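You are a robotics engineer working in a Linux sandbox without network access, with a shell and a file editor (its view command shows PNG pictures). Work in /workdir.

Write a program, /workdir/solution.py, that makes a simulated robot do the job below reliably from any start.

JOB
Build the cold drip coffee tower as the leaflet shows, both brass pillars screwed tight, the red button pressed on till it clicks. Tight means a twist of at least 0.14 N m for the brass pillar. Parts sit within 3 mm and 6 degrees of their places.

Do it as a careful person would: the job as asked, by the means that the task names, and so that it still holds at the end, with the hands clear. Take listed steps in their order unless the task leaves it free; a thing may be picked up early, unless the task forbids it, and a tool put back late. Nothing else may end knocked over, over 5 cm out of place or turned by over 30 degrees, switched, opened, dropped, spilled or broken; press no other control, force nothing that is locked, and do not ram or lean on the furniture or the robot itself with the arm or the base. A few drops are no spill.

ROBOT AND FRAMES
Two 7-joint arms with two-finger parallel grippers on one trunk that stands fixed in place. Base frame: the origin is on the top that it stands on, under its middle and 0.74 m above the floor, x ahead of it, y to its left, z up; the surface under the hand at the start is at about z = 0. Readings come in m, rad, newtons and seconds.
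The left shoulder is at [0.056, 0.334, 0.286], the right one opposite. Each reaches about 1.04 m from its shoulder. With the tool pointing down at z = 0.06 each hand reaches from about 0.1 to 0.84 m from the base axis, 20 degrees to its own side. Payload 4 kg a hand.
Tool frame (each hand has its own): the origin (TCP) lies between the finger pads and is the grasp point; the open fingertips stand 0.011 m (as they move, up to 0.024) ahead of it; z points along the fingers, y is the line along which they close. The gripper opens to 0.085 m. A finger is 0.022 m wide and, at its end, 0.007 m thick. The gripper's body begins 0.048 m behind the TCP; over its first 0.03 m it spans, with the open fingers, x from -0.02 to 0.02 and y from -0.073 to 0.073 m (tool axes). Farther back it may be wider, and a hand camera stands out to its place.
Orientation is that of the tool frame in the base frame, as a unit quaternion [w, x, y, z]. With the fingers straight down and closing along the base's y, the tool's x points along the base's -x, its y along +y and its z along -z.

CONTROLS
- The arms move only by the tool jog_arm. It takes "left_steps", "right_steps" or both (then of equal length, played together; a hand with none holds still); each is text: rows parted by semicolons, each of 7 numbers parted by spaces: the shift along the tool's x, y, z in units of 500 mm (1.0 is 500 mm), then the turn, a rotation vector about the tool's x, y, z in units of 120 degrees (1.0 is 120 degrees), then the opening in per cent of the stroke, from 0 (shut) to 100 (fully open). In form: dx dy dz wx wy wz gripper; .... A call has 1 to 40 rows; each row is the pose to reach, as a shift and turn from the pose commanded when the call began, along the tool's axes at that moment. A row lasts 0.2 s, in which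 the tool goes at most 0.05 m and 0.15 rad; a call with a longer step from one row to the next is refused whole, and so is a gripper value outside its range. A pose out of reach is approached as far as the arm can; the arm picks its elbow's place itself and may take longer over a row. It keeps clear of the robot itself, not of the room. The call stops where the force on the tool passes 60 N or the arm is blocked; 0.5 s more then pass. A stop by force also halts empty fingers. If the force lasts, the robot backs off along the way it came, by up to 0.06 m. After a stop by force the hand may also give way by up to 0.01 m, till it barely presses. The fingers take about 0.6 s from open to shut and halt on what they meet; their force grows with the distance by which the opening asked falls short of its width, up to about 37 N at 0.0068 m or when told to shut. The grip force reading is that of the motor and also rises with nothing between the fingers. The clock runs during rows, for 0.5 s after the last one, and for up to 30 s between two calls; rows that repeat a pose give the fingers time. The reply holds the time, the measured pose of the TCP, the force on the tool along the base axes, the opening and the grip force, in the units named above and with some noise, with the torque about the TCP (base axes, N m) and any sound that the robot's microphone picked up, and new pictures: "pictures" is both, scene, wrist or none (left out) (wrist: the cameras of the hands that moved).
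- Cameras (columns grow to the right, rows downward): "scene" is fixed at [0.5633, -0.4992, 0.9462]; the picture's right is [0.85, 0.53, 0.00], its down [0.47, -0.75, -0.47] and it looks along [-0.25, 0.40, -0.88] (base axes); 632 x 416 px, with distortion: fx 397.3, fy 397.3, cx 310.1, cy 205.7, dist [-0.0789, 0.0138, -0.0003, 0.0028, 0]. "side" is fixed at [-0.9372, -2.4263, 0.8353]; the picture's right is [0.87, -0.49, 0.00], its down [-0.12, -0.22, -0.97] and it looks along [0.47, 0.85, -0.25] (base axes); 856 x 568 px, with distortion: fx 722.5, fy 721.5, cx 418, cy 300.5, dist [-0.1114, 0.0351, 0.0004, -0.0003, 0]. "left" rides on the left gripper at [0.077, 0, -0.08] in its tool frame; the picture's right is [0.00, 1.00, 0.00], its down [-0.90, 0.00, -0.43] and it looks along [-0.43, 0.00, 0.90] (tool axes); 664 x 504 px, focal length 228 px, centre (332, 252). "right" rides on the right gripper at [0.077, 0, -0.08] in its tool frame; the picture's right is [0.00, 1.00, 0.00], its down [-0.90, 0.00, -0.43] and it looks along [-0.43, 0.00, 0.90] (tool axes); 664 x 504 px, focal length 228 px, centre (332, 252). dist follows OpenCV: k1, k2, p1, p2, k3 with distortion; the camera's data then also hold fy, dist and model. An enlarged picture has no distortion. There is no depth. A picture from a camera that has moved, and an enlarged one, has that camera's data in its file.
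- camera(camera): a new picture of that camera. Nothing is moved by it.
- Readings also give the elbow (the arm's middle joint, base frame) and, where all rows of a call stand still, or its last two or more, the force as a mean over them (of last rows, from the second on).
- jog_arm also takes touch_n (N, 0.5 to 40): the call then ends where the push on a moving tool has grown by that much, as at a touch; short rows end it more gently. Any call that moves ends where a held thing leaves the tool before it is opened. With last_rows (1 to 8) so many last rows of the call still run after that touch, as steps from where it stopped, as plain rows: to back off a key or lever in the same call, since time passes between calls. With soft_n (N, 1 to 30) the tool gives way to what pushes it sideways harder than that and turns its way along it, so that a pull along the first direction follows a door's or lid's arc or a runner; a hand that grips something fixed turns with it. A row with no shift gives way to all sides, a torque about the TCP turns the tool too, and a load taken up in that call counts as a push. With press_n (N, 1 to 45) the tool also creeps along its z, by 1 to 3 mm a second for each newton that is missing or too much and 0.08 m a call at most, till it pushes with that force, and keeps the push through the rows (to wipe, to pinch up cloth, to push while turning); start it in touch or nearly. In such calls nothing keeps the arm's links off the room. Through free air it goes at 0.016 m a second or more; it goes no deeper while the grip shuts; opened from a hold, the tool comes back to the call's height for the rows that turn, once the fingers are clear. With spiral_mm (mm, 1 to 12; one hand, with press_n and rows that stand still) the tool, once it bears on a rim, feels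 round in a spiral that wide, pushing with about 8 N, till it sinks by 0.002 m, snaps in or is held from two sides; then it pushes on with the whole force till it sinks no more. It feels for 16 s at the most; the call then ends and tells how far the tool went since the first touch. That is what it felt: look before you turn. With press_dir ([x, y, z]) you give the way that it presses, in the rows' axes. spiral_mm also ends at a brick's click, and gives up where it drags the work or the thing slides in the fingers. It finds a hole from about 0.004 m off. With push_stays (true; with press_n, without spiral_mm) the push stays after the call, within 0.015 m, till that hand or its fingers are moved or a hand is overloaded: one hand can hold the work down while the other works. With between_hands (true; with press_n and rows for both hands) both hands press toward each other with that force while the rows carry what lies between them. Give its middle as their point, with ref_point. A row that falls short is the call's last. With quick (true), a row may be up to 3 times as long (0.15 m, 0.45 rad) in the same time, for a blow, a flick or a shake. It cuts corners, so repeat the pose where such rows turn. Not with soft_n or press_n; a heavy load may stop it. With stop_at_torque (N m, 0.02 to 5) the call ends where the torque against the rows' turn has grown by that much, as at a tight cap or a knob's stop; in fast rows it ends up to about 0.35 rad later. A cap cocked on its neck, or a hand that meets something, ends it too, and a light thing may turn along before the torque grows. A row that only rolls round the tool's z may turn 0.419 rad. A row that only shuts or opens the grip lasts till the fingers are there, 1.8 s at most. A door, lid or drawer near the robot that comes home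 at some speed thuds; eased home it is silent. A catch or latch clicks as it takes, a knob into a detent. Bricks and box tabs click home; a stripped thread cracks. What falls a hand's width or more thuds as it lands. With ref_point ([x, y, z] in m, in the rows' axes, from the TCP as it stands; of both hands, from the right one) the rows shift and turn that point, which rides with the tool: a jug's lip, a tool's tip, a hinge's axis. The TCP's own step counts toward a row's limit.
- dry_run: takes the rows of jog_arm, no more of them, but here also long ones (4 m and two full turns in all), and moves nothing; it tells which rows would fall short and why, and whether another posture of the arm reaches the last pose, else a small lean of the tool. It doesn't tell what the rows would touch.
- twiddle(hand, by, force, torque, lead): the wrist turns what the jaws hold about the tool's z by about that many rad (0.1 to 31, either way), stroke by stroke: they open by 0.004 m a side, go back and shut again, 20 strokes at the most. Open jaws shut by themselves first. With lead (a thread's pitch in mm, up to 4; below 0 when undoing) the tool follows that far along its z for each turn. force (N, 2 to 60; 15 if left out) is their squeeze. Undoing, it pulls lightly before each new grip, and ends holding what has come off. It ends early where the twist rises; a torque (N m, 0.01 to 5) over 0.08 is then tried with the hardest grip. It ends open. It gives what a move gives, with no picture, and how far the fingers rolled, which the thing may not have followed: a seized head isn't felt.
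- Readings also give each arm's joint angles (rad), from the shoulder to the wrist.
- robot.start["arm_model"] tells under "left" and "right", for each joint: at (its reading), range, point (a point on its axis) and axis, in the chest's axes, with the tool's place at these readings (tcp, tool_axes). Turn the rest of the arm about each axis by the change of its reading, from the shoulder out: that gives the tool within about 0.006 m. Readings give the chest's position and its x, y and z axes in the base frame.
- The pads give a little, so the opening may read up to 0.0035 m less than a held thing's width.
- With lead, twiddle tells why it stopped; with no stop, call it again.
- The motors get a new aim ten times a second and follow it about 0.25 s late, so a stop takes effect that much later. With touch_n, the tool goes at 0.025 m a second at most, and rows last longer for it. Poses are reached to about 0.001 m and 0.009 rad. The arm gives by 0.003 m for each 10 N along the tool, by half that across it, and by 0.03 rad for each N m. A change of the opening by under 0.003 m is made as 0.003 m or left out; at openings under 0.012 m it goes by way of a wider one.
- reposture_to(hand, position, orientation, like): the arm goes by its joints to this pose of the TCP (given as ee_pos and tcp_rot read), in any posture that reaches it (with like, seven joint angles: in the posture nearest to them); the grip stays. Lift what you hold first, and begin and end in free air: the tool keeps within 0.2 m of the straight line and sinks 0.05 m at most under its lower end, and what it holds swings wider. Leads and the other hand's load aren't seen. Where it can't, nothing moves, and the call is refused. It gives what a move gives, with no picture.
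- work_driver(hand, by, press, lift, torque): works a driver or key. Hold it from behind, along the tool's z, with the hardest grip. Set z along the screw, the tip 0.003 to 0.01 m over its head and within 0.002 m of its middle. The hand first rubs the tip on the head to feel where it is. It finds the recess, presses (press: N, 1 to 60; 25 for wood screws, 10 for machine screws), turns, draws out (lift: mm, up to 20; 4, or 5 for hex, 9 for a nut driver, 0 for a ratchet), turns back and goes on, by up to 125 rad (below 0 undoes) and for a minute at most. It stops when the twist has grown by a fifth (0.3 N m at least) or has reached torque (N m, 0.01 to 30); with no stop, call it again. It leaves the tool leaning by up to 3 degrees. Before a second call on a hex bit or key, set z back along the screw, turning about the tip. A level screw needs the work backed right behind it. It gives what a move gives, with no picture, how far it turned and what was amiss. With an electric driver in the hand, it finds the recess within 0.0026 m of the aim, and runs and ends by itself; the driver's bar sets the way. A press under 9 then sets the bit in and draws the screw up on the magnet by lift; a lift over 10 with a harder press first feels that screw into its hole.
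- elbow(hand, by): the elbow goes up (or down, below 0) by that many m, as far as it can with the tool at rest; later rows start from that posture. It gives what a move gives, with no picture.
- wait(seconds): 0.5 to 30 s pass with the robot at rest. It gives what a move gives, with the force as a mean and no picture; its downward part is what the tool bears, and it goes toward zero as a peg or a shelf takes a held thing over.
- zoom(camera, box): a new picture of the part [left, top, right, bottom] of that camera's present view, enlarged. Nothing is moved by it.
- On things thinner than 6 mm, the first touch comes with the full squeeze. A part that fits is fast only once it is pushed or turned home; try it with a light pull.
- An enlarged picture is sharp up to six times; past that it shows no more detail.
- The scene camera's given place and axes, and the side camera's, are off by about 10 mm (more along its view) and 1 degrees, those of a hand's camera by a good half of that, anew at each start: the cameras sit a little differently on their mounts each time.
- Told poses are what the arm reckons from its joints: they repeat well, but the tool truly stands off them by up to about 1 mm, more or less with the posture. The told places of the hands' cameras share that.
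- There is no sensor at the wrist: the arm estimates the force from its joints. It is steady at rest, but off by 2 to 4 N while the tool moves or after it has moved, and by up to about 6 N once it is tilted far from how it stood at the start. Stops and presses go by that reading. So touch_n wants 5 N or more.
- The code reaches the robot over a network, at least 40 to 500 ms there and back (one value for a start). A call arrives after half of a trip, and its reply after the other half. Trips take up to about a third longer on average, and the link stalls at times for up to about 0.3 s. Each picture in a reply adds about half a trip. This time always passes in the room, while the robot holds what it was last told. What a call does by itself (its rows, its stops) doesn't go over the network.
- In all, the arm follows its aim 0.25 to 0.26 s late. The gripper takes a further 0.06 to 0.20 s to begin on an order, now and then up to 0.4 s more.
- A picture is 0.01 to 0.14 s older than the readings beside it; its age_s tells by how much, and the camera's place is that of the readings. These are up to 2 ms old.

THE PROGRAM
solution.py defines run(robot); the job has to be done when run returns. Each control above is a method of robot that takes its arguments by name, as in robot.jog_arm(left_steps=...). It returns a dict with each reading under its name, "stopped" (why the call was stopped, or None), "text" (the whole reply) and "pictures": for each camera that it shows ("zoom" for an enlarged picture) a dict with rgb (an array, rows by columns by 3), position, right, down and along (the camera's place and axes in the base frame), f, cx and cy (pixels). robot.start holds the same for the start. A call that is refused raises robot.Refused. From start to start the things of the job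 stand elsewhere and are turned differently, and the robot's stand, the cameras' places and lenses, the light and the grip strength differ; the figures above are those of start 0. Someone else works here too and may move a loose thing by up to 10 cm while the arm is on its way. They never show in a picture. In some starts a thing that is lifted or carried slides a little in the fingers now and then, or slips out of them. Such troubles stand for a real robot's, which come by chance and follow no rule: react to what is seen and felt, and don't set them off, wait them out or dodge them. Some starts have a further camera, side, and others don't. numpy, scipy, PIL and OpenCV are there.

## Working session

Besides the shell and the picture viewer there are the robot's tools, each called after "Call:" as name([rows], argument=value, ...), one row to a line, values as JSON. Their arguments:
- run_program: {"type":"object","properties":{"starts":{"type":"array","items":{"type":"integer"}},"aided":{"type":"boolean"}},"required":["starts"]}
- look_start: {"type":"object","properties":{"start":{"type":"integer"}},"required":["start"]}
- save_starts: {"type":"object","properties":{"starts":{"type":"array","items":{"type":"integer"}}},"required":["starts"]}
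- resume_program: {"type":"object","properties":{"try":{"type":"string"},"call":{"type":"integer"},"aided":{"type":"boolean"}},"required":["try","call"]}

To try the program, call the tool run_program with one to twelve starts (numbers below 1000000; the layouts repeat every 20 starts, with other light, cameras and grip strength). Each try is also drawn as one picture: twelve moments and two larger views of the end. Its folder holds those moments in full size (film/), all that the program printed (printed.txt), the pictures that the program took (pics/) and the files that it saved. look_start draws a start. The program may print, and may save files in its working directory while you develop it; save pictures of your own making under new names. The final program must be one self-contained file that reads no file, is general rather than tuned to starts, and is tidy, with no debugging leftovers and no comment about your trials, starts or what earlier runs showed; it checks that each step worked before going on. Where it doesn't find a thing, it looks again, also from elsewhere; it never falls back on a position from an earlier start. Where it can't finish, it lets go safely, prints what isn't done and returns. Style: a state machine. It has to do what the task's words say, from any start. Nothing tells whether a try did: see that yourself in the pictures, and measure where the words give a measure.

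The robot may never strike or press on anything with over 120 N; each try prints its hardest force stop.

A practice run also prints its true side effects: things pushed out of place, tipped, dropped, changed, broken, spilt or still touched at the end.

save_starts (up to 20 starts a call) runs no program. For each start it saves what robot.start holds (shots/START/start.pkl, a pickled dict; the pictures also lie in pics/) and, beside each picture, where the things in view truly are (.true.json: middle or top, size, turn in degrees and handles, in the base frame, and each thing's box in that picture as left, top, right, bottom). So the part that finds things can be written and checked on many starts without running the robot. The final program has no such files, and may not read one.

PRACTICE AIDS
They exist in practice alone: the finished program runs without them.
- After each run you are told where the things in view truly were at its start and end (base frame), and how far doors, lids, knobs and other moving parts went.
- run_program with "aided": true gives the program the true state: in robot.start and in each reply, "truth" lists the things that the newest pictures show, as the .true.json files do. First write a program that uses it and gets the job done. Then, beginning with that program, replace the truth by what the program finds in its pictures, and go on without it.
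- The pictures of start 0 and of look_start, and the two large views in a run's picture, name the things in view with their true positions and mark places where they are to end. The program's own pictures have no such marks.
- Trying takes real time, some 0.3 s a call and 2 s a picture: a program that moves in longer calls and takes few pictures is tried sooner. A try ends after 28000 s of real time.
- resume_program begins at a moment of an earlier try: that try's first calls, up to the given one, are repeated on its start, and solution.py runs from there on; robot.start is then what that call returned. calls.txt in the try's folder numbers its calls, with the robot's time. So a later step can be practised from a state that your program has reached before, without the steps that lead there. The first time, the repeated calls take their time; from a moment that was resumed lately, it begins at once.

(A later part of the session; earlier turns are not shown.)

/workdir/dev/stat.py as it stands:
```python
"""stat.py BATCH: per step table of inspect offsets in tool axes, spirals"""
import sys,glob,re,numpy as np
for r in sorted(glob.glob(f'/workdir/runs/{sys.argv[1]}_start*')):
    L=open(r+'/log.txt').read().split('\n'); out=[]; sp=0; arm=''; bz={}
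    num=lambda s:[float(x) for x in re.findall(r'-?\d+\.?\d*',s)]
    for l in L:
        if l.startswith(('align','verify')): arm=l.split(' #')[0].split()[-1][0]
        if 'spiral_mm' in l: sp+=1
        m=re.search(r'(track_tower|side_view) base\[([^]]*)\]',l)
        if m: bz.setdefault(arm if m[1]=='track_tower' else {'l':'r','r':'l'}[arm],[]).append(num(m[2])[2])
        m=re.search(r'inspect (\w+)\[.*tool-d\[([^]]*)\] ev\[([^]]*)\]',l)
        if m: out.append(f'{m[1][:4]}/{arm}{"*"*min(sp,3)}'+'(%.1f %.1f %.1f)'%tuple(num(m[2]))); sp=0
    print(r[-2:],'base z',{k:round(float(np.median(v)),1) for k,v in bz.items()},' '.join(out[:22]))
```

Call:
run_program(starts=[107,109,113,114,115,116,117,118,119,120])

```text
start 107: the program ran to its end; ended at 922 s after 496 calls; force stops 0; side effects: none; picture: runs/030_start107/film.png
truly, at the start (base frame, m): drip tower base middle [0.317, 0.058, 0.061], turned -96.0 degrees; cork coaster middle [0.288, 0.213, 0.021], turned -92.0 degrees; glass carafe middle [0.395, -0.082, 0.036], turned -166.0 degrees; carafe collar middle [0.47, -0.32, 0.015], turned -14.0 degrees; walnut deck middle [0.36, 0.371, 0.02], turned -92.0 degrees; walnut deck middle [0.449, 0.367, 0.02], turned -92.0 degrees; pillar finial middle [0.375, 0.25, 0.019], turned -92.0 degrees; pillar finial middle [0.234, 0.016, 0.011], turned -157.0 degrees; amber coffee chamber middle [0.455, -0.243, 0.034], turned -13.0 degrees; stem filter middle [0.378, -0.23, 0.03], turned -151.0 degrees; drip spreader middle [0.472, -0.11, 0.015], turned -90.0 degrees; drip valve seat middle [0.581, -0.29, 0.02], turned -27.0 degrees; valve rod middle [0.415, -0.337, 0.05], turned -90.0 degrees; blue water tank middle [0.194, -0.246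, 0.023], turned 173.0 degrees; tank lid middle [0.395, -0.47, 0.01], turned 89.0 degrees; brass pillar middle [0.45, 0.247, 0.051], turned -92.0 degrees
truly, at the end (base frame, m): drip tower base middle [0.317, 0.058, 0.061], turned -95.0 degrees; cork coaster middle [0.317, 0.058, 0.022], turned -92.0 degrees; glass carafe middle [0.317, 0.058, 0.052], turned 174.0 degrees; carafe collar middle [0.317, 0.058, 0.081], turned 46.0 degrees; walnut deck middle [0.317, 0.059, 0.104], turned 85.0 degrees; walnut deck middle [0.317, 0.057, 0.178], turned -95.0 degrees; pillar finial middle [0.323, 0.116, 0.193], turned -109.0 degrees; pillar finial middle [0.312, 0.0, 0.193], turned -87.0 degrees; amber coffee chamber middle [0.317, 0.059, 0.12], turned -13.0 degrees; stem filter middle [0.318, 0.059, 0.12], turned -115.0 degrees; drip spreader middle [0.317, 0.059, 0.147], turned -105.0 degrees; drip valve seat middle [0.317, 0.056, 0.18], turned 13.0 degrees; valve rod middle [0.317, 0.056, 0.214], turned -30.0 degrees; blue water tank middle [0.318, 0.056, 0.209], turned 103.0 degrees; tank lid middle [0.318, 0.057, 0.236], turned 169.0 degrees; brass pillar middle [0.323, 0.115, 0.151], turned -125.0 degrees
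The tower is built.

start 109: the program ran to its end; ended at 1062 s after 361 calls; force stops 0; side effects: none; picture: runs/030_start109/film.png
truly, at the start (base frame, m): drip tower base middle [0.324, 0.043, 0.061], turned -6.0 degrees; cork coaster middle [0.294, 0.223, 0.021], turned -92.0 degrees; glass carafe middle [0.377, -0.079, 0.036], turned -9.0 degrees; carafe collar middle [0.457, 0.129, 0.007], turned 72.0 degrees; walnut deck middle [0.364, 0.381, 0.02], turned -92.0 degrees; walnut deck middle [0.454, 0.378, 0.02], turned -92.0 degrees; pillar finial middle [0.409, 0.264, 0.019], turned -20.0 degrees; pillar finial middle [0.261, -0.04, 0.011], turned 58.0 degrees; amber coffee chamber middle [0.31, -0.195, 0.034], turned -90.0 degrees; stem filter middle [0.395, -0.187, 0.03], turned -90.0 degrees; drip spreader middle [0.301, -0.119, 0.015], turned -178.0 degrees; drip valve seat middle [0.109, -0.111, 0.02], turned 77.0 degrees; valve rod middle [0.415, -0.337, 0.05], turned -90.0 degrees; blue water tank middle [0.465, -0.428, 0.023], turned 115.0 degrees; tank lid middle [0.506, -0.311, 0.017], turned 56.0 degrees; brass pillar middle [0.455, 0.258, 0.051], turned -92.0 degrees
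truly, at the end (base frame, m): drip tower base middle [0.324, 0.044, 0.061], turned -7.0 degrees; cork coaster middle [0.323, 0.043, 0.022], turned -13.0 degrees; glass carafe middle [0.324, 0.043, 0.052], turned 31.0 degrees; carafe collar middle [0.325, 0.043, 0.081], turned 52.0 degrees; walnut deck middle [0.324, 0.044, 0.104], turned 173.0 degrees; walnut deck middle [0.453, 0.378, 0.02], turned -92.0 degrees; pillar finial middle [0.409, 0.264, 0.019], turned -20.0 degrees; pillar finial middle [0.261, -0.04, 0.011], turned 58.0 degrees; amber coffee chamber middle [0.324, 0.043, 0.12], turned -30.0 degrees; stem filter middle [0.286, -0.028, 0.012], turned -157.0 degrees; drip spreader middle [0.301, -0.119, 0.015], turned -178.0 degrees; drip valve seat middle [0.109, -0.111, 0.02], turned 77.0 degrees; valve rod middle [0.415, -0.337, 0.05], turned -90.0 degrees; blue water tank middle [0.465, -0.428, 0.023], turned 115.0 degrees; tank lid middle [0.506, -0.311, 0.017], turned 56.0 degrees; brass pillar middle [0.266, 0.05, 0.151], turned -136.0 degrees
filter, carry: the filter slipped out of the fingers
filter, search: it is nowhere to be seen
filter, search: it is nowhere to be seen
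filter, search: it is nowhere to be seen
filter, search: it is nowhere to be seen
Not done: filter, spreader, upper deck, first finial, second finial, seat, rod, tank, lid, button

start 113: the program ran to its end; ended at 1036 s after 511 calls; force stops 0; side effects: none; picture: runs/030_start113/film.png
truly, at the start (base frame, m): drip tower base middle [0.236, 0.11, 0.061], turned -86.0 degrees; cork coaster middle [0.23, 0.272, 0.021], turned -95.0 degrees; glass carafe middle [0.124, -0.021, 0.028], turned -12.0 degrees; carafe collar middle [0.455, -0.256, 0.013], turned -147.0 degrees; walnut deck middle [0.308, 0.426, 0.02], turned -95.0 degrees; walnut deck middle [0.398, 0.419, 0.02], turned -95.0 degrees; pillar finial middle [0.338, 0.31, 0.019], turned -83.0 degrees; pillar finial middle [0.199, 0.343, 0.019], turned -73.0 degrees; amber coffee chamber middle [0.273, -0.063, 0.034], turned 3.0 degrees; stem filter middle [0.345, -0.137, 0.03], turned -90.0 degrees; drip spreader middle [0.164, -0.145, 0.007], turned -26.0 degrees; drip valve seat middle [0.365, 0.043, 0.02], turned 15.0 degrees; valve rod middle [0.365, -0.287, 0.05], turned -90.0 degrees; blue water tank middle [0.203, -0.304, 0.028], turned -173.0 degrees; tank lid middle [0.345, -0.074, 0.018], turned -95.0 degrees; brass pillar middle [0.393, 0.299, 0.051], turned -95.0 degrees
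truly, at the end (base frame, m): drip tower base middle [0.236, 0.11, 0.061], turned -86.0 degrees; cork coaster middle [0.236, 0.111, 0.022], turned -125.0 degrees; glass carafe middle [0.236, 0.112, 0.052], turned -22.0 degrees; carafe collar middle [0.236, 0.111, 0.081], turned -80.0 degrees; walnut deck middle [0.236, 0.111, 0.104], turned 93.0 degrees; walnut deck middle [0.236, 0.11, 0.178], turned 94.0 degrees; pillar finial middle [0.24, 0.052, 0.193], turned 177.0 degrees; pillar finial middle [0.232, 0.168, 0.193], turned -72.0 degrees; amber coffee chamber middle [0.237, 0.11, 0.12], turned 84.0 degrees; drip spreader middle [0.237, 0.109, 0.147], turned 115.0 degrees; drip valve seat middle [0.235, 0.111, 0.18], turned 35.0 degrees; valve rod middle [0.235, 0.111, 0.214], turned -10.0 degrees; blue water tank middle [0.235, 0.11, 0.209], turned 136.0 degrees; tank lid middle [0.236, 0.111, 0.236], turned -75.0 degrees; brass pillar middle [0.232, 0.168, 0.151], turned -140.0 degrees; brass pillar middle [0.24, 0.052, 0.151], turned -148.0 degrees
The tower is built.

start 114: the program ran to its end; ended at 1070 s after 531 calls; force stops 0; side effects: none; picture: runs/030_start114/film.png
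truly, at the start (base frame, m): drip tower base middle [0.277, 0.096, 0.061], turned -170.0 degrees; cork coaster middle [0.298, 0.22, 0.021], turned -93.0 degrees; glass carafe middle [0.155, -0.07, 0.028], turned -146.0 degrees; carafe collar middle [0.469, -0.226, 0.015], turned 116.0 degrees; walnut deck middle [0.37, 0.377, 0.02], turned -93.0 degrees; walnut deck middle [0.46, 0.373, 0.02], turned -93.0 degrees; pillar finial middle [0.355, 0.264, 0.019], turned -92.0 degrees; pillar finial middle [0.272, -0.036, 0.011], turned 164.0 degrees; amber coffee chamber middle [0.44, -0.436, 0.026], turned -87.0 degrees; stem filter middle [0.395, -0.187, 0.03], turned -90.0 degrees; drip spreader middle [0.553, -0.225, 0.007], turned -59.0 degrees; drip valve seat middle [0.328, -0.155, 0.028], turned -96.0 degrees; valve rod middle [0.415, -0.337, 0.05], turned -90.0 degrees; blue water tank middle [0.186, -0.169, 0.023], turned 91.0 degrees; tank lid middle [0.382, -0.017, 0.01], turned -132.0 degrees; brass pillar middle [0.459, 0.252, 0.051], turned -93.0 degrees
truly, at the end (base frame, m): drip tower base middle [0.277, 0.096, 0.061], turned -170.0 degrees; cork coaster middle [0.277, 0.096, 0.022], turned -74.0 degrees; glass carafe middle [0.277, 0.096, 0.052], turned -96.0 degrees; carafe collar middle [0.278, 0.096, 0.081], turned 176.0 degrees; walnut deck middle [0.276, 0.095, 0.104], turned -171.0 degrees; walnut deck middle [0.276, 0.096, 0.178], turned -170.0 degrees; pillar finial middle [0.334, 0.106, 0.193], turned -112.0 degrees; pillar finial middle [0.219, 0.086, 0.193], turned 154.0 degrees; amber coffee chamber middle [0.276, 0.096, 0.12], turned 11.0 degrees; stem filter middle [0.277, 0.095, 0.12], turned -51.0 degrees; drip spreader middle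 [0.277, 0.096, 0.147], turned -19.0 degrees; drip valve seat middle [0.275, 0.096, 0.18], turned -77.0 degrees; valve rod middle [0.275, 0.096, 0.214], turned -20.0 degrees; blue water tank middle [0.275, 0.096, 0.209], turned 54.0 degrees; tank lid middle [0.276, 0.096, 0.236], turned -121.0 degrees; brass pillar middle [0.334, 0.106, 0.151], turned -137.0 degrees
second pillar, pick: the pillar slipped out of the fingers
tank, carry: the tank slipped out of the fingers
The tower is built.

start 115: the program ran to its end; ended at 913 s after 505 calls; force stops 0; side effects: none; picture: runs/030_start115/film.png
truly, at the start (base frame, m): drip tower base middle [0.32, 0.106, 0.061], turned -95.0 degrees; cork coaster middle [0.31, 0.26, 0.021], turned -90.0 degrees; glass carafe middle [0.495, -0.244, 0.036], turned -54.0 degrees; carafe collar middle [0.327, -0.264, 0.015], turned 65.0 degrees; walnut deck middle [0.375, 0.42, 0.02], turned -90.0 degrees; walnut deck middle [0.465, 0.42, 0.02], turned -90.0 degrees; pillar finial middle [0.419, 0.315, 0.019], turned -5.0 degrees; pillar finial middle [0.68, 0.342, 0.011], turned 24.0 degrees; amber coffee chamber middle [0.445, 0.027, 0.026], turned -101.0 degrees; stem filter middle [0.396, -0.18, 0.03], turned 119.0 degrees; drip spreader middle [0.152, -0.009, 0.007], turned -17.0 degrees; drip valve seat middle [0.432, -0.375, 0.02], turned 173.0 degrees; valve rod middle [0.415, -0.287, 0.05], turned -90.0 degrees; blue water tank middle [0.574, -0.344, 0.023], turned 95.0 degrees; tank lid middle [0.432, -0.089, 0.018], turned -60.0 degrees; brass pillar middle [0.47, 0.3, 0.051], turned -90.0 degrees
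truly, at the end (base frame, m): drip tower base middle [0.32, 0.106, 0.061], turned -95.0 degrees; cork coaster middle [0.321, 0.107, 0.022], turned -101.0 degrees; glass carafe middle [0.321, 0.107, 0.052], turned 25.0 degrees; carafe collar middle [0.322, 0.107, 0.081], turned 146.0 degrees; walnut deck middle [0.32, 0.106, 0.104], turned -95.0 degrees; walnut deck middle [0.321, 0.106, 0.178], turned -95.0 degrees; pillar finial middle [0.315, 0.048, 0.193], turned -45.0 degrees; pillar finial middle [0.326, 0.164, 0.193], turned -16.0 degrees; amber coffee chamber middle [0.32, 0.105, 0.12], turned -31.0 degrees; stem filter middle [0.32, 0.105, 0.12], turned 171.0 degrees; drip spreader middle [0.32, 0.105, 0.147], turned 24.0 degrees; drip valve seat middle [0.32, 0.105, 0.18], turned -96.0 degrees; valve rod middle [0.32, 0.105, 0.214], turned -20.0 degrees; blue water tank middle [0.321, 0.105, 0.209], turned 175.0 degrees; tank lid middle [0.321, 0.105, 0.236], turned -30.0 degrees; brass pillar middle [0.326, 0.164, 0.151], turned -125.0 degrees
collar, pick: it doesn't show from just before the fingers
The tower is built.

start 116: the program ran to its end; ended at 1025 s after 499 calls; force stops 0; side effects: none; picture: runs/030_start116/film.png
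truly, at the start (base frame, m): drip tower base middle [0.296, 0.064, 0.061], turned 90.0 degrees; cork coaster middle [0.31, 0.21, 0.021], turned -90.0 degrees; glass carafe middle [0.209, -0.174, 0.028], turned -34.0 degrees; carafe collar middle [0.56, -0.205, 0.007], turned 105.0 degrees; walnut deck middle [0.375, 0.37, 0.02], turned -90.0 degrees; walnut deck middle [0.465, 0.37, 0.02], turned -90.0 degrees; pillar finial middle [0.395, 0.25, 0.019], turned -90.0 degrees; pillar finial middle [0.395, 0.142, 0.011], turned 160.0 degrees; amber coffee chamber middle [0.184, -0.265, 0.026], turned 88.0 degrees; stem filter middle [0.395, -0.187, 0.03], turned -90.0 degrees; drip spreader middle [0.146, -0.076, 0.007], turned 33.0 degrees; drip valve seat middle [0.53, -0.359, 0.02], turned -122.0 degrees; valve rod middle [0.415, -0.337, 0.05], turned -90.0 degrees; blue water tank middle [0.313, -0.355, 0.031], turned 26.0 degrees; tank lid middle [0.429, -0.002, 0.01], turned 140.0 degrees; brass pillar middle [0.47, 0.25, 0.051], turned -90.0 degrees
truly, at the end (base frame, m): drip tower base middle [0.296, 0.064, 0.061], turned 90.0 degrees; cork coaster middle [0.297, 0.064, 0.022], turned -69.0 degrees; glass carafe middle [0.298, 0.065, 0.052], turned -141.0 degrees; carafe collar middle [0.297, 0.065, 0.081], turned 144.0 degrees; walnut deck middle [0.297, 0.064, 0.104], turned 90.0 degrees; walnut deck middle [0.296, 0.064, 0.178], turned 90.0 degrees; pillar finial middle [0.296, 0.122, 0.193], turned -123.0 degrees; pillar finial middle [0.296, 0.006, 0.193], turned 139.0 degrees; amber coffee chamber middle [0.296, 0.064, 0.12], turned 138.0 degrees; stem filter middle [0.296, 0.063, 0.12], turned -17.0 degrees; drip spreader middle [0.296, 0.063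, 0.147], turned -10.0 degrees; drip valve seat middle [0.295, 0.063, 0.18], turned -36.0 degrees; valve rod middle [0.296, 0.063, 0.214], turned -19.0 degrees; blue water tank middle [0.295, 0.062, 0.209], turned 107.0 degrees; tank lid middle [0.296, 0.063, 0.236], turned 164.0 degrees; brass pillar middle [0.296, 0.122, 0.151], turned -124.0 degrees
coaster, align: the coaster slipped out of the fingers
The tower is built.

start 117: the program ran to its end; ended at 1035 s after 504 calls; force stops 0; side effects: none; picture: runs/030_start117/film.png
truly, at the start (base frame, m): drip tower base middle [0.275, 0.06, 0.061], turned 122.0 degrees; cork coaster middle [0.277, 0.229, 0.021], turned -93.0 degrees; glass carafe middle [0.438, -0.027, 0.028], turned -80.0 degrees; carafe collar middle [0.331, -0.138, 0.015], turned -39.0 degrees; walnut deck middle [0.352, 0.385, 0.02], turned -93.0 degrees; walnut deck middle [0.442, 0.379, 0.02], turned -93.0 degrees; pillar finial middle [0.395, 0.264, 0.019], turned -10.0 degrees; pillar finial middle [0.258, 0.398, 0.019], turned 130.0 degrees; amber coffee chamber middle [0.192, -0.291, 0.026], turned 79.0 degrees; stem filter middle [0.395, -0.187, 0.03], turned -90.0 degrees; drip spreader middle [0.46, -0.307, 0.015], turned 5.0 degrees; drip valve seat middle [0.154, -0.386, 0.02], turned -111.0 degrees; valve rod middle [0.415, -0.337, 0.05], turned -90.0 degrees; blue water tank middle [0.533, -0.416, 0.023], turned 122.0 degrees; tank lid middle [0.579, -0.238, 0.01], turned 88.0 degrees; brass pillar middle [0.439, 0.259, 0.051], turned -93.0 degrees
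truly, at the end (base frame, m): drip tower base middle [0.275, 0.06, 0.061], turned 122.0 degrees; cork coaster middle [0.275, 0.061, 0.022], turned -65.0 degrees; glass carafe middle [0.275, 0.06, 0.052], turned 9.0 degrees; carafe collar middle [0.275, 0.06, 0.081], turned 20.0 degrees; walnut deck middle [0.275, 0.06, 0.104], turned 122.0 degrees; walnut deck middle [0.275, 0.06, 0.178], turned 122.0 degrees; pillar finial middle [0.306, 0.011, 0.193], turned -60.0 degrees; pillar finial middle [0.244, 0.109, 0.193], turned 99.0 degrees; amber coffee chamber middle [0.274, 0.06, 0.12], turned 89.0 degrees; stem filter middle [0.274, 0.059, 0.12], turned -46.0 degrees; drip spreader middle [0.274, 0.06, 0.147], turned 105.0 degrees; drip valve seat middle [0.274, 0.061, 0.18], turned 19.0 degrees; valve rod middle [0.274, 0.061, 0.214], turned 8.0 degrees; blue water tank middle [0.273, 0.06, 0.209], turned -128.0 degrees; tank lid middle [0.274, 0.06, 0.236], turned 118.0 degrees; brass pillar middle [0.244, 0.109, 0.151], turned -137.0 degrees
The tower is built.

start 118: the program ran to its end; ended at 1000 s after 518 calls; force stops 0; side effects: none; picture: runs/030_start118/film.png
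truly, at the start (base frame, m): drip tower base middle [0.3, 0.061, 0.061], turned -47.0 degrees; cork coaster middle [0.304, 0.218, 0.021], turned -86.0 degrees; glass carafe middle [0.203, -0.338, 0.028], turned 137.0 degrees; carafe collar middle [0.309, -0.461, 0.007], turned -172.0 degrees; walnut deck middle [0.359, 0.381, 0.02], turned -86.0 degrees; walnut deck middle [0.449, 0.387, 0.02], turned -86.0 degrees; pillar finial middle [0.387, 0.263, 0.019], turned -86.0 degrees; pillar finial middle [0.538, 0.389, 0.011], turned 122.0 degrees; amber coffee chamber middle [0.125, -0.093, 0.026], turned 156.0 degrees; stem filter middle [0.395, -0.187, 0.03], turned -90.0 degrees; drip spreader middle [0.351, -0.283, 0.015], turned -180.0 degrees; drip valve seat middle [0.473, -0.349, 0.028], turned -176.0 degrees; valve rod middle [0.415, -0.337, 0.05], turned -90.0 degrees; blue water tank middle [0.21, -0.076, 0.023], turned -173.0 degrees; tank lid middle [0.612, -0.216, 0.01], turned 30.0 degrees; brass pillar middle [0.462, 0.267, 0.051], turned -86.0 degrees
truly, at the end (base frame, m): drip tower base middle [0.3, 0.061, 0.061], turned -47.0 degrees; cork coaster middle [0.3, 0.06, 0.022], turned -47.0 degrees; glass carafe middle [0.301, 0.061, 0.052], turned 166.0 degrees; carafe collar middle [0.301, 0.061, 0.081], turned 80.0 degrees; walnut deck middle [0.3, 0.062, 0.104], turned 133.0 degrees; walnut deck middle [0.301, 0.062, 0.178], turned 133.0 degrees; pillar finial middle [0.34, 0.018, 0.193], turned -107.0 degrees; pillar finial middle [0.261, 0.104, 0.193], turned 82.0 degrees; amber coffee chamber middle [0.3, 0.061, 0.12], turned 86.0 degrees; stem filter middle [0.3, 0.061, 0.12], turned -55.0 degrees; drip spreader middle [0.301, 0.062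, 0.147], turned -169.0 degrees; drip valve seat middle [0.3, 0.062, 0.18], turned -106.0 degrees; valve rod middle [0.301, 0.062, 0.214], turned -20.0 degrees; blue water tank middle [0.3, 0.062, 0.209], turned 177.0 degrees; tank lid middle [0.301, 0.062, 0.236], turned 80.0 degrees; brass pillar middle [0.261, 0.104, 0.151], turned -131.0 degrees
collar, pick: the fingers closed to 41 mm, not on it
The tower is built.

start 119: the program ran to its end; ended at 1218 s after 527 calls; force stops 0; side effects: none; picture: runs/030_start119/film.png
truly, at the start (base frame, m): drip tower base middle [0.279, 0.048, 0.061], turned -97.0 degrees; cork coaster middle [0.265, 0.225, 0.021], turned -98.0 degrees; glass carafe middle [0.371, -0.101, 0.036], turned 11.0 degrees; carafe collar middle [0.49, -0.221, 0.015], turned 61.0 degrees; walnut deck middle [0.351, 0.374, 0.02], turned -98.0 degrees; walnut deck middle [0.44, 0.362, 0.02], turned -98.0 degrees; pillar finial middle [0.387, 0.255, 0.019], turned -132.0 degrees; pillar finial middle [0.184, -0.085, 0.011], turned 19.0 degrees; amber coffee chamber middle [0.186, -0.277, 0.026], turned 72.0 degrees; stem filter middle [0.419, -0.192, 0.03], turned 169.0 degrees; drip spreader middle [0.62, -0.221, 0.007], turned -39.0 degrees; drip valve seat middle [0.099, -0.067, 0.02], turned -81.0 degrees; valve rod middle [0.415, -0.337, 0.05], turned -90.0 degrees; blue water tank middle [0.319, -0.28, 0.031], turned 115.0 degrees; tank lid middle [0.3, -0.379, 0.015], turned 2.0 degrees; brass pillar middle [0.429, 0.242, 0.051], turned -98.0 degrees
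truly, at the end (base frame, m): drip tower base middle [0.279, 0.049, 0.061], turned -97.0 degrees; cork coaster middle [0.28, 0.048, 0.022], turned -98.0 degrees; glass carafe middle [0.28, 0.048, 0.052], turned 7.0 degrees; carafe collar middle [0.281, 0.047, 0.081], turned 102.0 degrees; walnut deck middle [0.279, 0.049, 0.104], turned 83.0 degrees; walnut deck middle [0.279, 0.049, 0.178], turned 83.0 degrees; pillar finial middle [0.287, 0.106, 0.193], turned -163.0 degrees; pillar finial middle [0.272, -0.009, 0.193], turned 14.0 degrees; amber coffee chamber middle [0.279, 0.049, 0.12], turned 91.0 degrees; stem filter middle [0.278, 0.05, 0.12], turned -111.0 degrees; drip spreader middle [0.279, 0.049, 0.147], turned 2.0 degrees; drip valve seat middle [0.28, 0.048, 0.18], turned -97.0 degrees; valve rod middle [0.28, 0.048, 0.214], turned -21.0 degrees; blue water tank middle [0.28, 0.049, 0.209], turned 164.0 degrees; tank lid middle [0.28, 0.049, 0.236], turned 131.0 degrees; brass pillar middle [0.286, 0.106, 0.151], turned -132.0 degrees
carafe, pick: the carafe slipped out of the fingers
The tower is built.

start 120: the program ran to its end; ended at 1006 s after 498 calls; force stops 0; side effects: none; picture: runs/030_start120/film.png
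truly, at the start (base frame, m): drip tower base middle [0.299, 0.06, 0.061], turned -89.0 degrees; cork coaster middle [0.288, 0.214, 0.021], turned -93.0 degrees; glass carafe middle [0.324, -0.148, 0.036], turned 165.0 degrees; carafe collar middle [0.322, -0.285, 0.015], turned -98.0 degrees; walnut deck middle [0.362, 0.37, 0.02], turned -93.0 degrees; walnut deck middle [0.452, 0.364, 0.02], turned -93.0 degrees; pillar finial middle [0.383, 0.263, 0.019], turned 13.0 degrees; pillar finial middle [0.389, 0.095, 0.011], turned 179.0 degrees; amber coffee chamber middle [0.2, -0.204, 0.026], turned 171.0 degrees; stem filter middle [0.401, -0.239, 0.03], turned -169.0 degrees; drip spreader middle [0.452, -0.006, 0.007], turned -125.0 degrees; drip valve seat middle [0.564, -0.327, 0.02], turned 154.0 degrees; valve rod middle [0.415, -0.337, 0.05], turned -90.0 degrees; blue water tank middle [0.21, -0.325, 0.023], turned -58.0 degrees; tank lid middle [0.163, -0.103, 0.01], turned 24.0 degrees; brass pillar middle [0.45, 0.244, 0.051], turned -93.0 degrees
truly, at the end (base frame, m): drip tower base middle [0.299, 0.06, 0.061], turned -89.0 degrees; cork coaster middle [0.299, 0.06, 0.022], turned -83.0 degrees; glass carafe middle [0.3, 0.061, 0.052], turned 155.0 degrees; carafe collar middle [0.3, 0.061, 0.081], turned -38.0 degrees; walnut deck middle [0.298, 0.061, 0.104], turned 91.0 degrees; walnut deck middle [0.298, 0.061, 0.178], turned 91.0 degrees; pillar finial middle [0.297, 0.119, 0.193], turned -27.0 degrees; pillar finial middle [0.299, 0.003, 0.193], turned 159.0 degrees; amber coffee chamber middle [0.298, 0.062, 0.12], turned -129.0 degrees; stem filter middle [0.297, 0.062, 0.12], turned -155.0 degrees; drip spreader middle [0.298,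 0.062, 0.147], turned -125.0 degrees; drip valve seat middle [0.298, 0.061, 0.18], turned -156.0 degrees; valve rod middle [0.298, 0.061, 0.214], turned -40.0 degrees; blue water tank middle [0.298, 0.061, 0.209], turned -28.0 degrees; tank lid middle [0.298, 0.062, 0.236], turned -5.0 degrees; brass pillar middle [0.298, 0.118, 0.151], turned -127.0 degrees
The tower is built.
```

```bash
cd /workdir && ls runs | grep 030 && python3 dev/stat.py 030 | tail -40 && cat runs/030_start109/log.txt | tail -60
```

```text
030_start107
030_start109
030_start113
030_start114
030_start115
030_start116
030_start117
030_start118
030_start119
030_start120
07 base z {'r': 0.2, 'l': -0.9} coas/l(0.2 -0.5 0.2) cara/r(-0.4 -0.1 0.5) coll/r(-0.2 -0.2 0.7) deck/l(-0.3 0.1 -0.0) pill/l(0.6 -0.5 0.4) pill/l(1.2 -0.3 0.5) cham/r(-0.0 -0.2 0.3) filt/r(0.2 -0.6 0.2) spre/r(-0.4 -0.5 0.2) deck/l(-0.2 -0.6 0.7) fini/l(-0.2 -0.0 0.3) fini/l(0.2 -0.3 0.1) seat/r(0.4 -0.1 0.3) rod/r(0.1 -0.0 -0.9) tank/r(-0.4 0.1 0.4) lid/r(-0.4 0.1 0.2) butt/r(-0.2 0.1 -0.3)
09 base z {'r': 1.2, 'l': 0.6} coas/l(-0.5 -0.2 1.4) cara/r(-0.2 -0.0 0.6) coll/l(0.8 0.4 0.1) deck/l(-0.0 -0.1 0.3) pill/l(2.1 -0.3 0.5) pill/l(0.5 0.9 -0.0) cham/r(-0.3 0.2 0.2)
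13 base z {'l': -0.3, 'r': 0.2} coas/r(0.7 -0.1 0.5) cara/r(0.6 1.1 0.8) coll/r(-0.6 -0.3 0.4) deck/l(-0.3 -0.5 -0.3) pill/l(0.2 -0.2 0.6) pill/l(2.3 0.8 0.0) cham/r(0.4 0.7 -0.0) filt/r(-0.4 0.5 -0.1) spre/r(-0.3 0.4 0.1) deck/l(-0.2 -0.1 0.9) fini/l(-0.3 -0.1 0.7) fini/r(-0.3 -0.0 0.7) seat/r(-0.7 -0.1 0.2) rod/r(-0.6 -0.2 -2.6) tank/r(-0.3 -0.3 0.5) lid/r(-0.6 0.2 0.0) butt/r(0.1 0.6 -0.3)
14 base z {'r': 0.5, 'l': 0.2} coas/l(0.0 -0.2 0.7) cara/r(0.1 0.4 0.9) coll/r(-0.6 0.1 0.5) deck/l(-0.5 0.3 0.4) pill/l(0.1 0.1 0.3) pill/l(0.3 -0.2 0.5) cham/r(0.4 -0.3 0.3) filt/r(0.6 0.0 0.3) spre/r(-0.2 -0.5 0.3) deck/l(-0.6 0.1 0.8) fini/r(-0.1 0.4 0.4) fini/l(-0.1 -0.0 0.5) seat/r(-0.6 -0.1 0.2) rod/r(-0.0 -0.6 -0.6) tank/r(-0.4 0.3 -0.4) lid/r(-0.2 -0.3 -0.5) butt/r(1.3 -0.1 -0.2)
15 base z {'r': 0.2, 'l': 0.1} coas/l(-0.4 -0.1 0.6) cara/r(0.5 0.2 0.4) coll/r(-0.0 0.8 0.5) deck/l(-0.4 0.6 0.3) pill/l(-0.2 -0.2 0.8) pill/l(-0.5 -0.9 0.1) cham/r(-0.0 0.1 -0.2) filt/r(0.3 0.8 -0.2) spre/r(0.3 0.2 0.0) deck/l(-0.5 0.7 0.9) fini/l*(-0.1 -0.1 0.6) fini/l*(0.2 0.2 0.2) seat/r(0.2 0.4 0.1) rod/r(-0.3 -0.0 -0.9) tank/r(0.2 0.6 0.3) lid/r(0.4 0.1 -0.1) butt/r(0.5 0.2 -0.6)
16 base z {'r': 0.2, 'l': 0.6} coas/l(-1.3 -1.3 2.1) cara/r*(0.7 1.5 0.5) coll/r(0.6 -0.1 0.1) deck/l(-0.1 -0.3 0.2) pill/l(0.0 -0.3 0.1) pill/l(0.2 -0.1 -0.2) cham/l(-0.1 0.4 -0.0) filt/r(0.1 0.1 -0.4) spre/r(0.2 0.3 -0.4) deck/l(-0.5 -0.1 0.6) fini/l(-0.3 -0.4 0.6) fini/l(0.2 -0.3 0.3) seat/r(-0.8 0.3 0.3) rod/r(-0.2 0.5 -1.1) tank/r(-0.3 0.5 0.5) lid/r(-0.3 -0.0 -0.5) butt/r(1.0 -0.1 -0.4)
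17 base z {'r': 0.6, 'l': -0.2} coas/l(-0.2 -0.1 0.1) cara/r(-0.5 0.2 0.5) coll/r(-0.3 0.4 0.6) deck/l(-0.3 0.3 0.3) pill/l(0.6 0.0 0.5) pill/l(0.1 0.3 0.6) cham/l(-0.5 0.4 -0.1) filt/r(0.2 1.5 0.3) spre/r(-0.1 0.2 0.2) deck/l(0.1 -0.1 0.6) fini/l(-0.5 -0.3 0.7) fini/l(-0.2 0.1 0.2) seat/r(-0.6 -0.7 -0.1) rod/r(-0.1 -0.4 -0.2) tank/r(-1.2 -0.2 0.3) lid/r(0.2 0.0 -0.0) butt/l(-0.1 0.3 -0.7)
18 base z {'r': 0.6, 'l': -0.1} coas/l(0.6 0.1 0.1) cara/l(0.5 -0.3 0.6) coll/r(-0.3 -0.3 0.8) deck/l(-0.7 -0.2 0.0) pill/l(1.1 -0.0 0.4) pill/l(-0.0 0.4 0.5) cham/r(-0.4 -0.2 0.0) filt/r(0.1 -0.3 -0.1) spre/r(0.2 -0.6 0.2) deck/l(0.3 -0.2 0.5) fini/l(-0.2 0.3 0.6) fini/l(-0.1 0.2 0.2) seat/r(-0.0 -0.5 0.3) rod/r(-0.1 -0.3 -0.7) tank/r(-0.5 -0.1 0.3) lid/r(0.7 -0.3 -0.5) butt/r(0.1 -0.1 -0.4)
19 base z {'r': -0.3, 'l': 0.1} coas/l(-0.3 -0.6 0.3) cara/r(-0.3 0.5 0.3) coll/r(-0.2 0.7 0.1) deck/l(0.2 -0.1 -0.2) pill/l(0.1 0.2 0.0) pill/l(-1.0 0.1 0.4) cham/l(-0.4 0.3 0.1) filt/r(0.3 -0.8 0.1) spre/r(0.1 -0.1 0.1) deck/l(0.2 0.3 0.7) fini/r(0.1 0.2 0.4) fini/l(-0.0 0.7 0.5) seat/r(0.8 -0.2 0.1) rod/r(0.2 -0.2 -0.2) tank/r(-0.6 -0.6 0.4) lid/r(-0.1 0.6 0.0) butt/r(0.2 0.4 -0.3)
20 base z {'r': 0.2, 'l': -0.3} coas/l(-0.2 -0.5 0.3) cara/r(0.3 -0.7 0.8) coll/r(-0.5 -0.5 0.9) deck/l(-0.2 0.3 -0.0) pill/l(-0.1 -0.1 0.4) pill/l(1.0 0.0 -0.3) cham/l(0.2 0.4 -0.2) filt/r(-0.8 -0.2 0.3) spre/r(-0.1 -0.4 -0.0) deck/l(-0.3 0.2 0.4) fini/l(-0.5 0.5 0.7) fini/l(-0.3 -0.3 0.3) seat/r(-0.3 -0.4 0.2) rod/r(-0.1 -0.1 -0.4) tank/l(-0.3 -0.2 0.2) lid/r(0.2 0.8 0.3) butt/r(-0.3 -0.0 -0.3)
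  fit#222 refind filter[ 395.1 -186.3    8. ] lean[0. 0.] d[-0.4  1.3 -0. ] tool-d[-0.1 -1.4  0. ] ev[0.66]
  near 0.68 filter[ 394.9 -186.3    7.9] lean[0. 0.]
  fit#222 refind filter[ 395.5 -184.2   52. ] lean[ 0. -0.] d[ 0.4  2.1 -0. ] tool-d[ 0.8 -2.   0. ] ev[0.05]
pick filter right #222 t590.4 real1537 cpu118 mb303
  fit#224 measure_part filter[ 395.  -186.2    8. ] lean[0. 0.] d[-0.1  0.   0. ] tool-d[-0.1 -0.  -0. ] ev[0.71]
  #226 t595.7 jog_arm {'touch_n': 12} p[ 394.6 -185.8   67.1] F[0.3, 0.6, 1.2] w36.0 g0.1 
  grip 11.5
carry filter right #228 t598.4 real1551 cpu118 mb303
  load#229 filter[ 395.1 -186.1   47.9] lean[-0.  0.] tool-d[-0.  0.  0.] -0.1:[0.63] -1.2:[0.61]
  #230 t602.0 jog_arm {} p[302.3 -35.2 266.9] F[1.4, 0.5, -1.0] w4.5 g0.1 stopped in row 10 (right hand): the held thing left the tool; the commanded pose is now the measured one GRIPDIP 20.0->0.1
  !! Slip the filter slipped out of the fingers
recover filter right #230 t602.0 real1558 cpu118 mb303
search filter right #232 t604.5 real1561 cpu118 mb303
  fit#238 find_anew filter[ 396.2 -185.4    8.1] lean[0. 0.] d[1.2 0.9 0. ] tool-d[-1.   1.1 -0. ] ev[0.0, 0.02]
  search filter 0.24 filter[297.5 -44.6  18.9] lean[-31.1  45.4] [6s]
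  near 0.27 filter[297.4 -44.7  19.1] lean[-30.9  45.5]
  search filter 0.16 filter[435.  162.4  43.9] lean[-2.2 -2. ] [6s]
  near 0.06 filter[462.7 180.8  18.4] lean[-52.8 -16.4]
  search filter 0.08 filter[467.7 -87.1   5.2] lean[-0.2  2.9] [6s]
  search filter 0.20 filter[296.3 -44.1  23.4] lean[-31.9  45.3] [3s]
  near 0.21 filter[296.2 -44.1  24.4] lean[-31.5  45.5]
  search filter 0.05 filter[300.3  17.3  36.5] lean[-44.9 -32. ] [3s]
  search filter 0.25 filter[352.5 112.6 127.6] lean[29.  46.8] [3s]
  near 0.15 filter[353.8 115.2 125.1] lean[17.5 52.4]
  search filter 0.00  [2s]
  #255 t671.6 elbow {'hand': 'right', 'by': 0.043655456990301156} p[ 504.2 -414.6  341. ] F[1.0, 0.5, -0.2] w85.3 g0.2 
  search filter 0.16 filter[ 392.5 -265.3   -0.3] lean[-1.1 -1.4] [25s]
  near 0.14 filter[ 389.1 -273.8    6. ] lean[ 0.3 -0.2]
  search filter 0.14 filter[312.2 -73.2  22. ] lean[  7.8 -55.2] [22s]
  !! Trouble it is nowhere to be seen
recover filter right #266 t708.2 real1786 cpu196 mb303
search filter right #268 t733.0 real1812 cpu196 mb303
  #271 t740.0 elbow {'hand': 'right', 'by': 0.028564089407297155} p[434.1 -18.2 309.3] F[1.0, 0.7, 0.3] w85.3 g0.1 
  #285 t759.0 elbow {'hand': 'left', 'by': 0.019642941817864745} p[411.6  73.3 309.2] F[-1.7, -0.1, -1.2] w85.3 g0.2 
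  search filter 0.31 filter[ 390.  -274.1    1.1] lean[0.9 1. ] [26s]
  near 0.18 filter[ 389.7 -274.4    3.1] lean[-0.7  1.1]
  search filter 0.27 filter[ 601.8 -142.6   15.3] lean[  0.4 -55.4] [23s]
  near 0.27 filter[ 601.4 -142.8   18. ] lean[ -2.4 -55. ]
  search filter 0.07 filter[ 530.  -119.2   18.5] lean[-55.    0.3] [23s]
  !! Trouble it is nowhere to be seen
recover filter right #297 t821.8 real2008 cpu268 mb303
search filter right #299 t848.0 real2034 cpu268 mb303
  search filter 0.23 filter[564.4 207.5  11.3] lean[-12.7  54. ] [22s]
  near 0.26 filter[560.4 206.6  11.4] lean[-7.8 55. ]
  search filter 0.24 filter[ 390.9 -277.9    0.8] lean[2.5 0.5] [22s]
  near 0.18 filter[ 389.2 -273.9    4.6] lean[ 1.4 -1.9]
  search filter 0.24 filter[498.2 -90.9  27. ] lean[-55.3  -1.6] [24s]
  #328 t956.7 elbow {'hand': 'right', 'by': 0.013249809377023358} p[ 496.  -110.6  200.8] F[0.0, -0.8, -0.3] w85.3 g0.0 
  near 0.16 filter[ 496.6 -101.    22.6] lean[-55.6   2.7]
  !! Trouble it is nowhere to be seen
recover filter right #329 t956.7 real2245 cpu336 mb303
search filter right #331 t959.9 real2249 cpu336 mb303
  search filter 0.28 filter[ 517.5 -178.2   22.3] lean[-1.1 52.8] [18s]
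  near 0.05 filter[ 505.1 -154.5   19.2] lean[ 53.  -16.9]
  search filter 0.21 filter[297.3 216.2   6. ] lean[-1.1 -4.3] [21s]
  near 0.11 filter[269.4 210.1  21.7] lean[55.3 -0.4]
  search filter 0.08 filter[ 380.4 -290.2   18.2] lean[31.9 44.1] [19s]
  !! Trouble it is nowhere to be seen
finish filter right #358 t1035.2 real2412 cpu396 mb303
  #361 t1062.3 elbow {'hand': 'left', 'by': 0.03989401614046173} p[504.1 415.3 339.1] F[-1.3, 1.6, -0.2] w85.3 g0.0 
```

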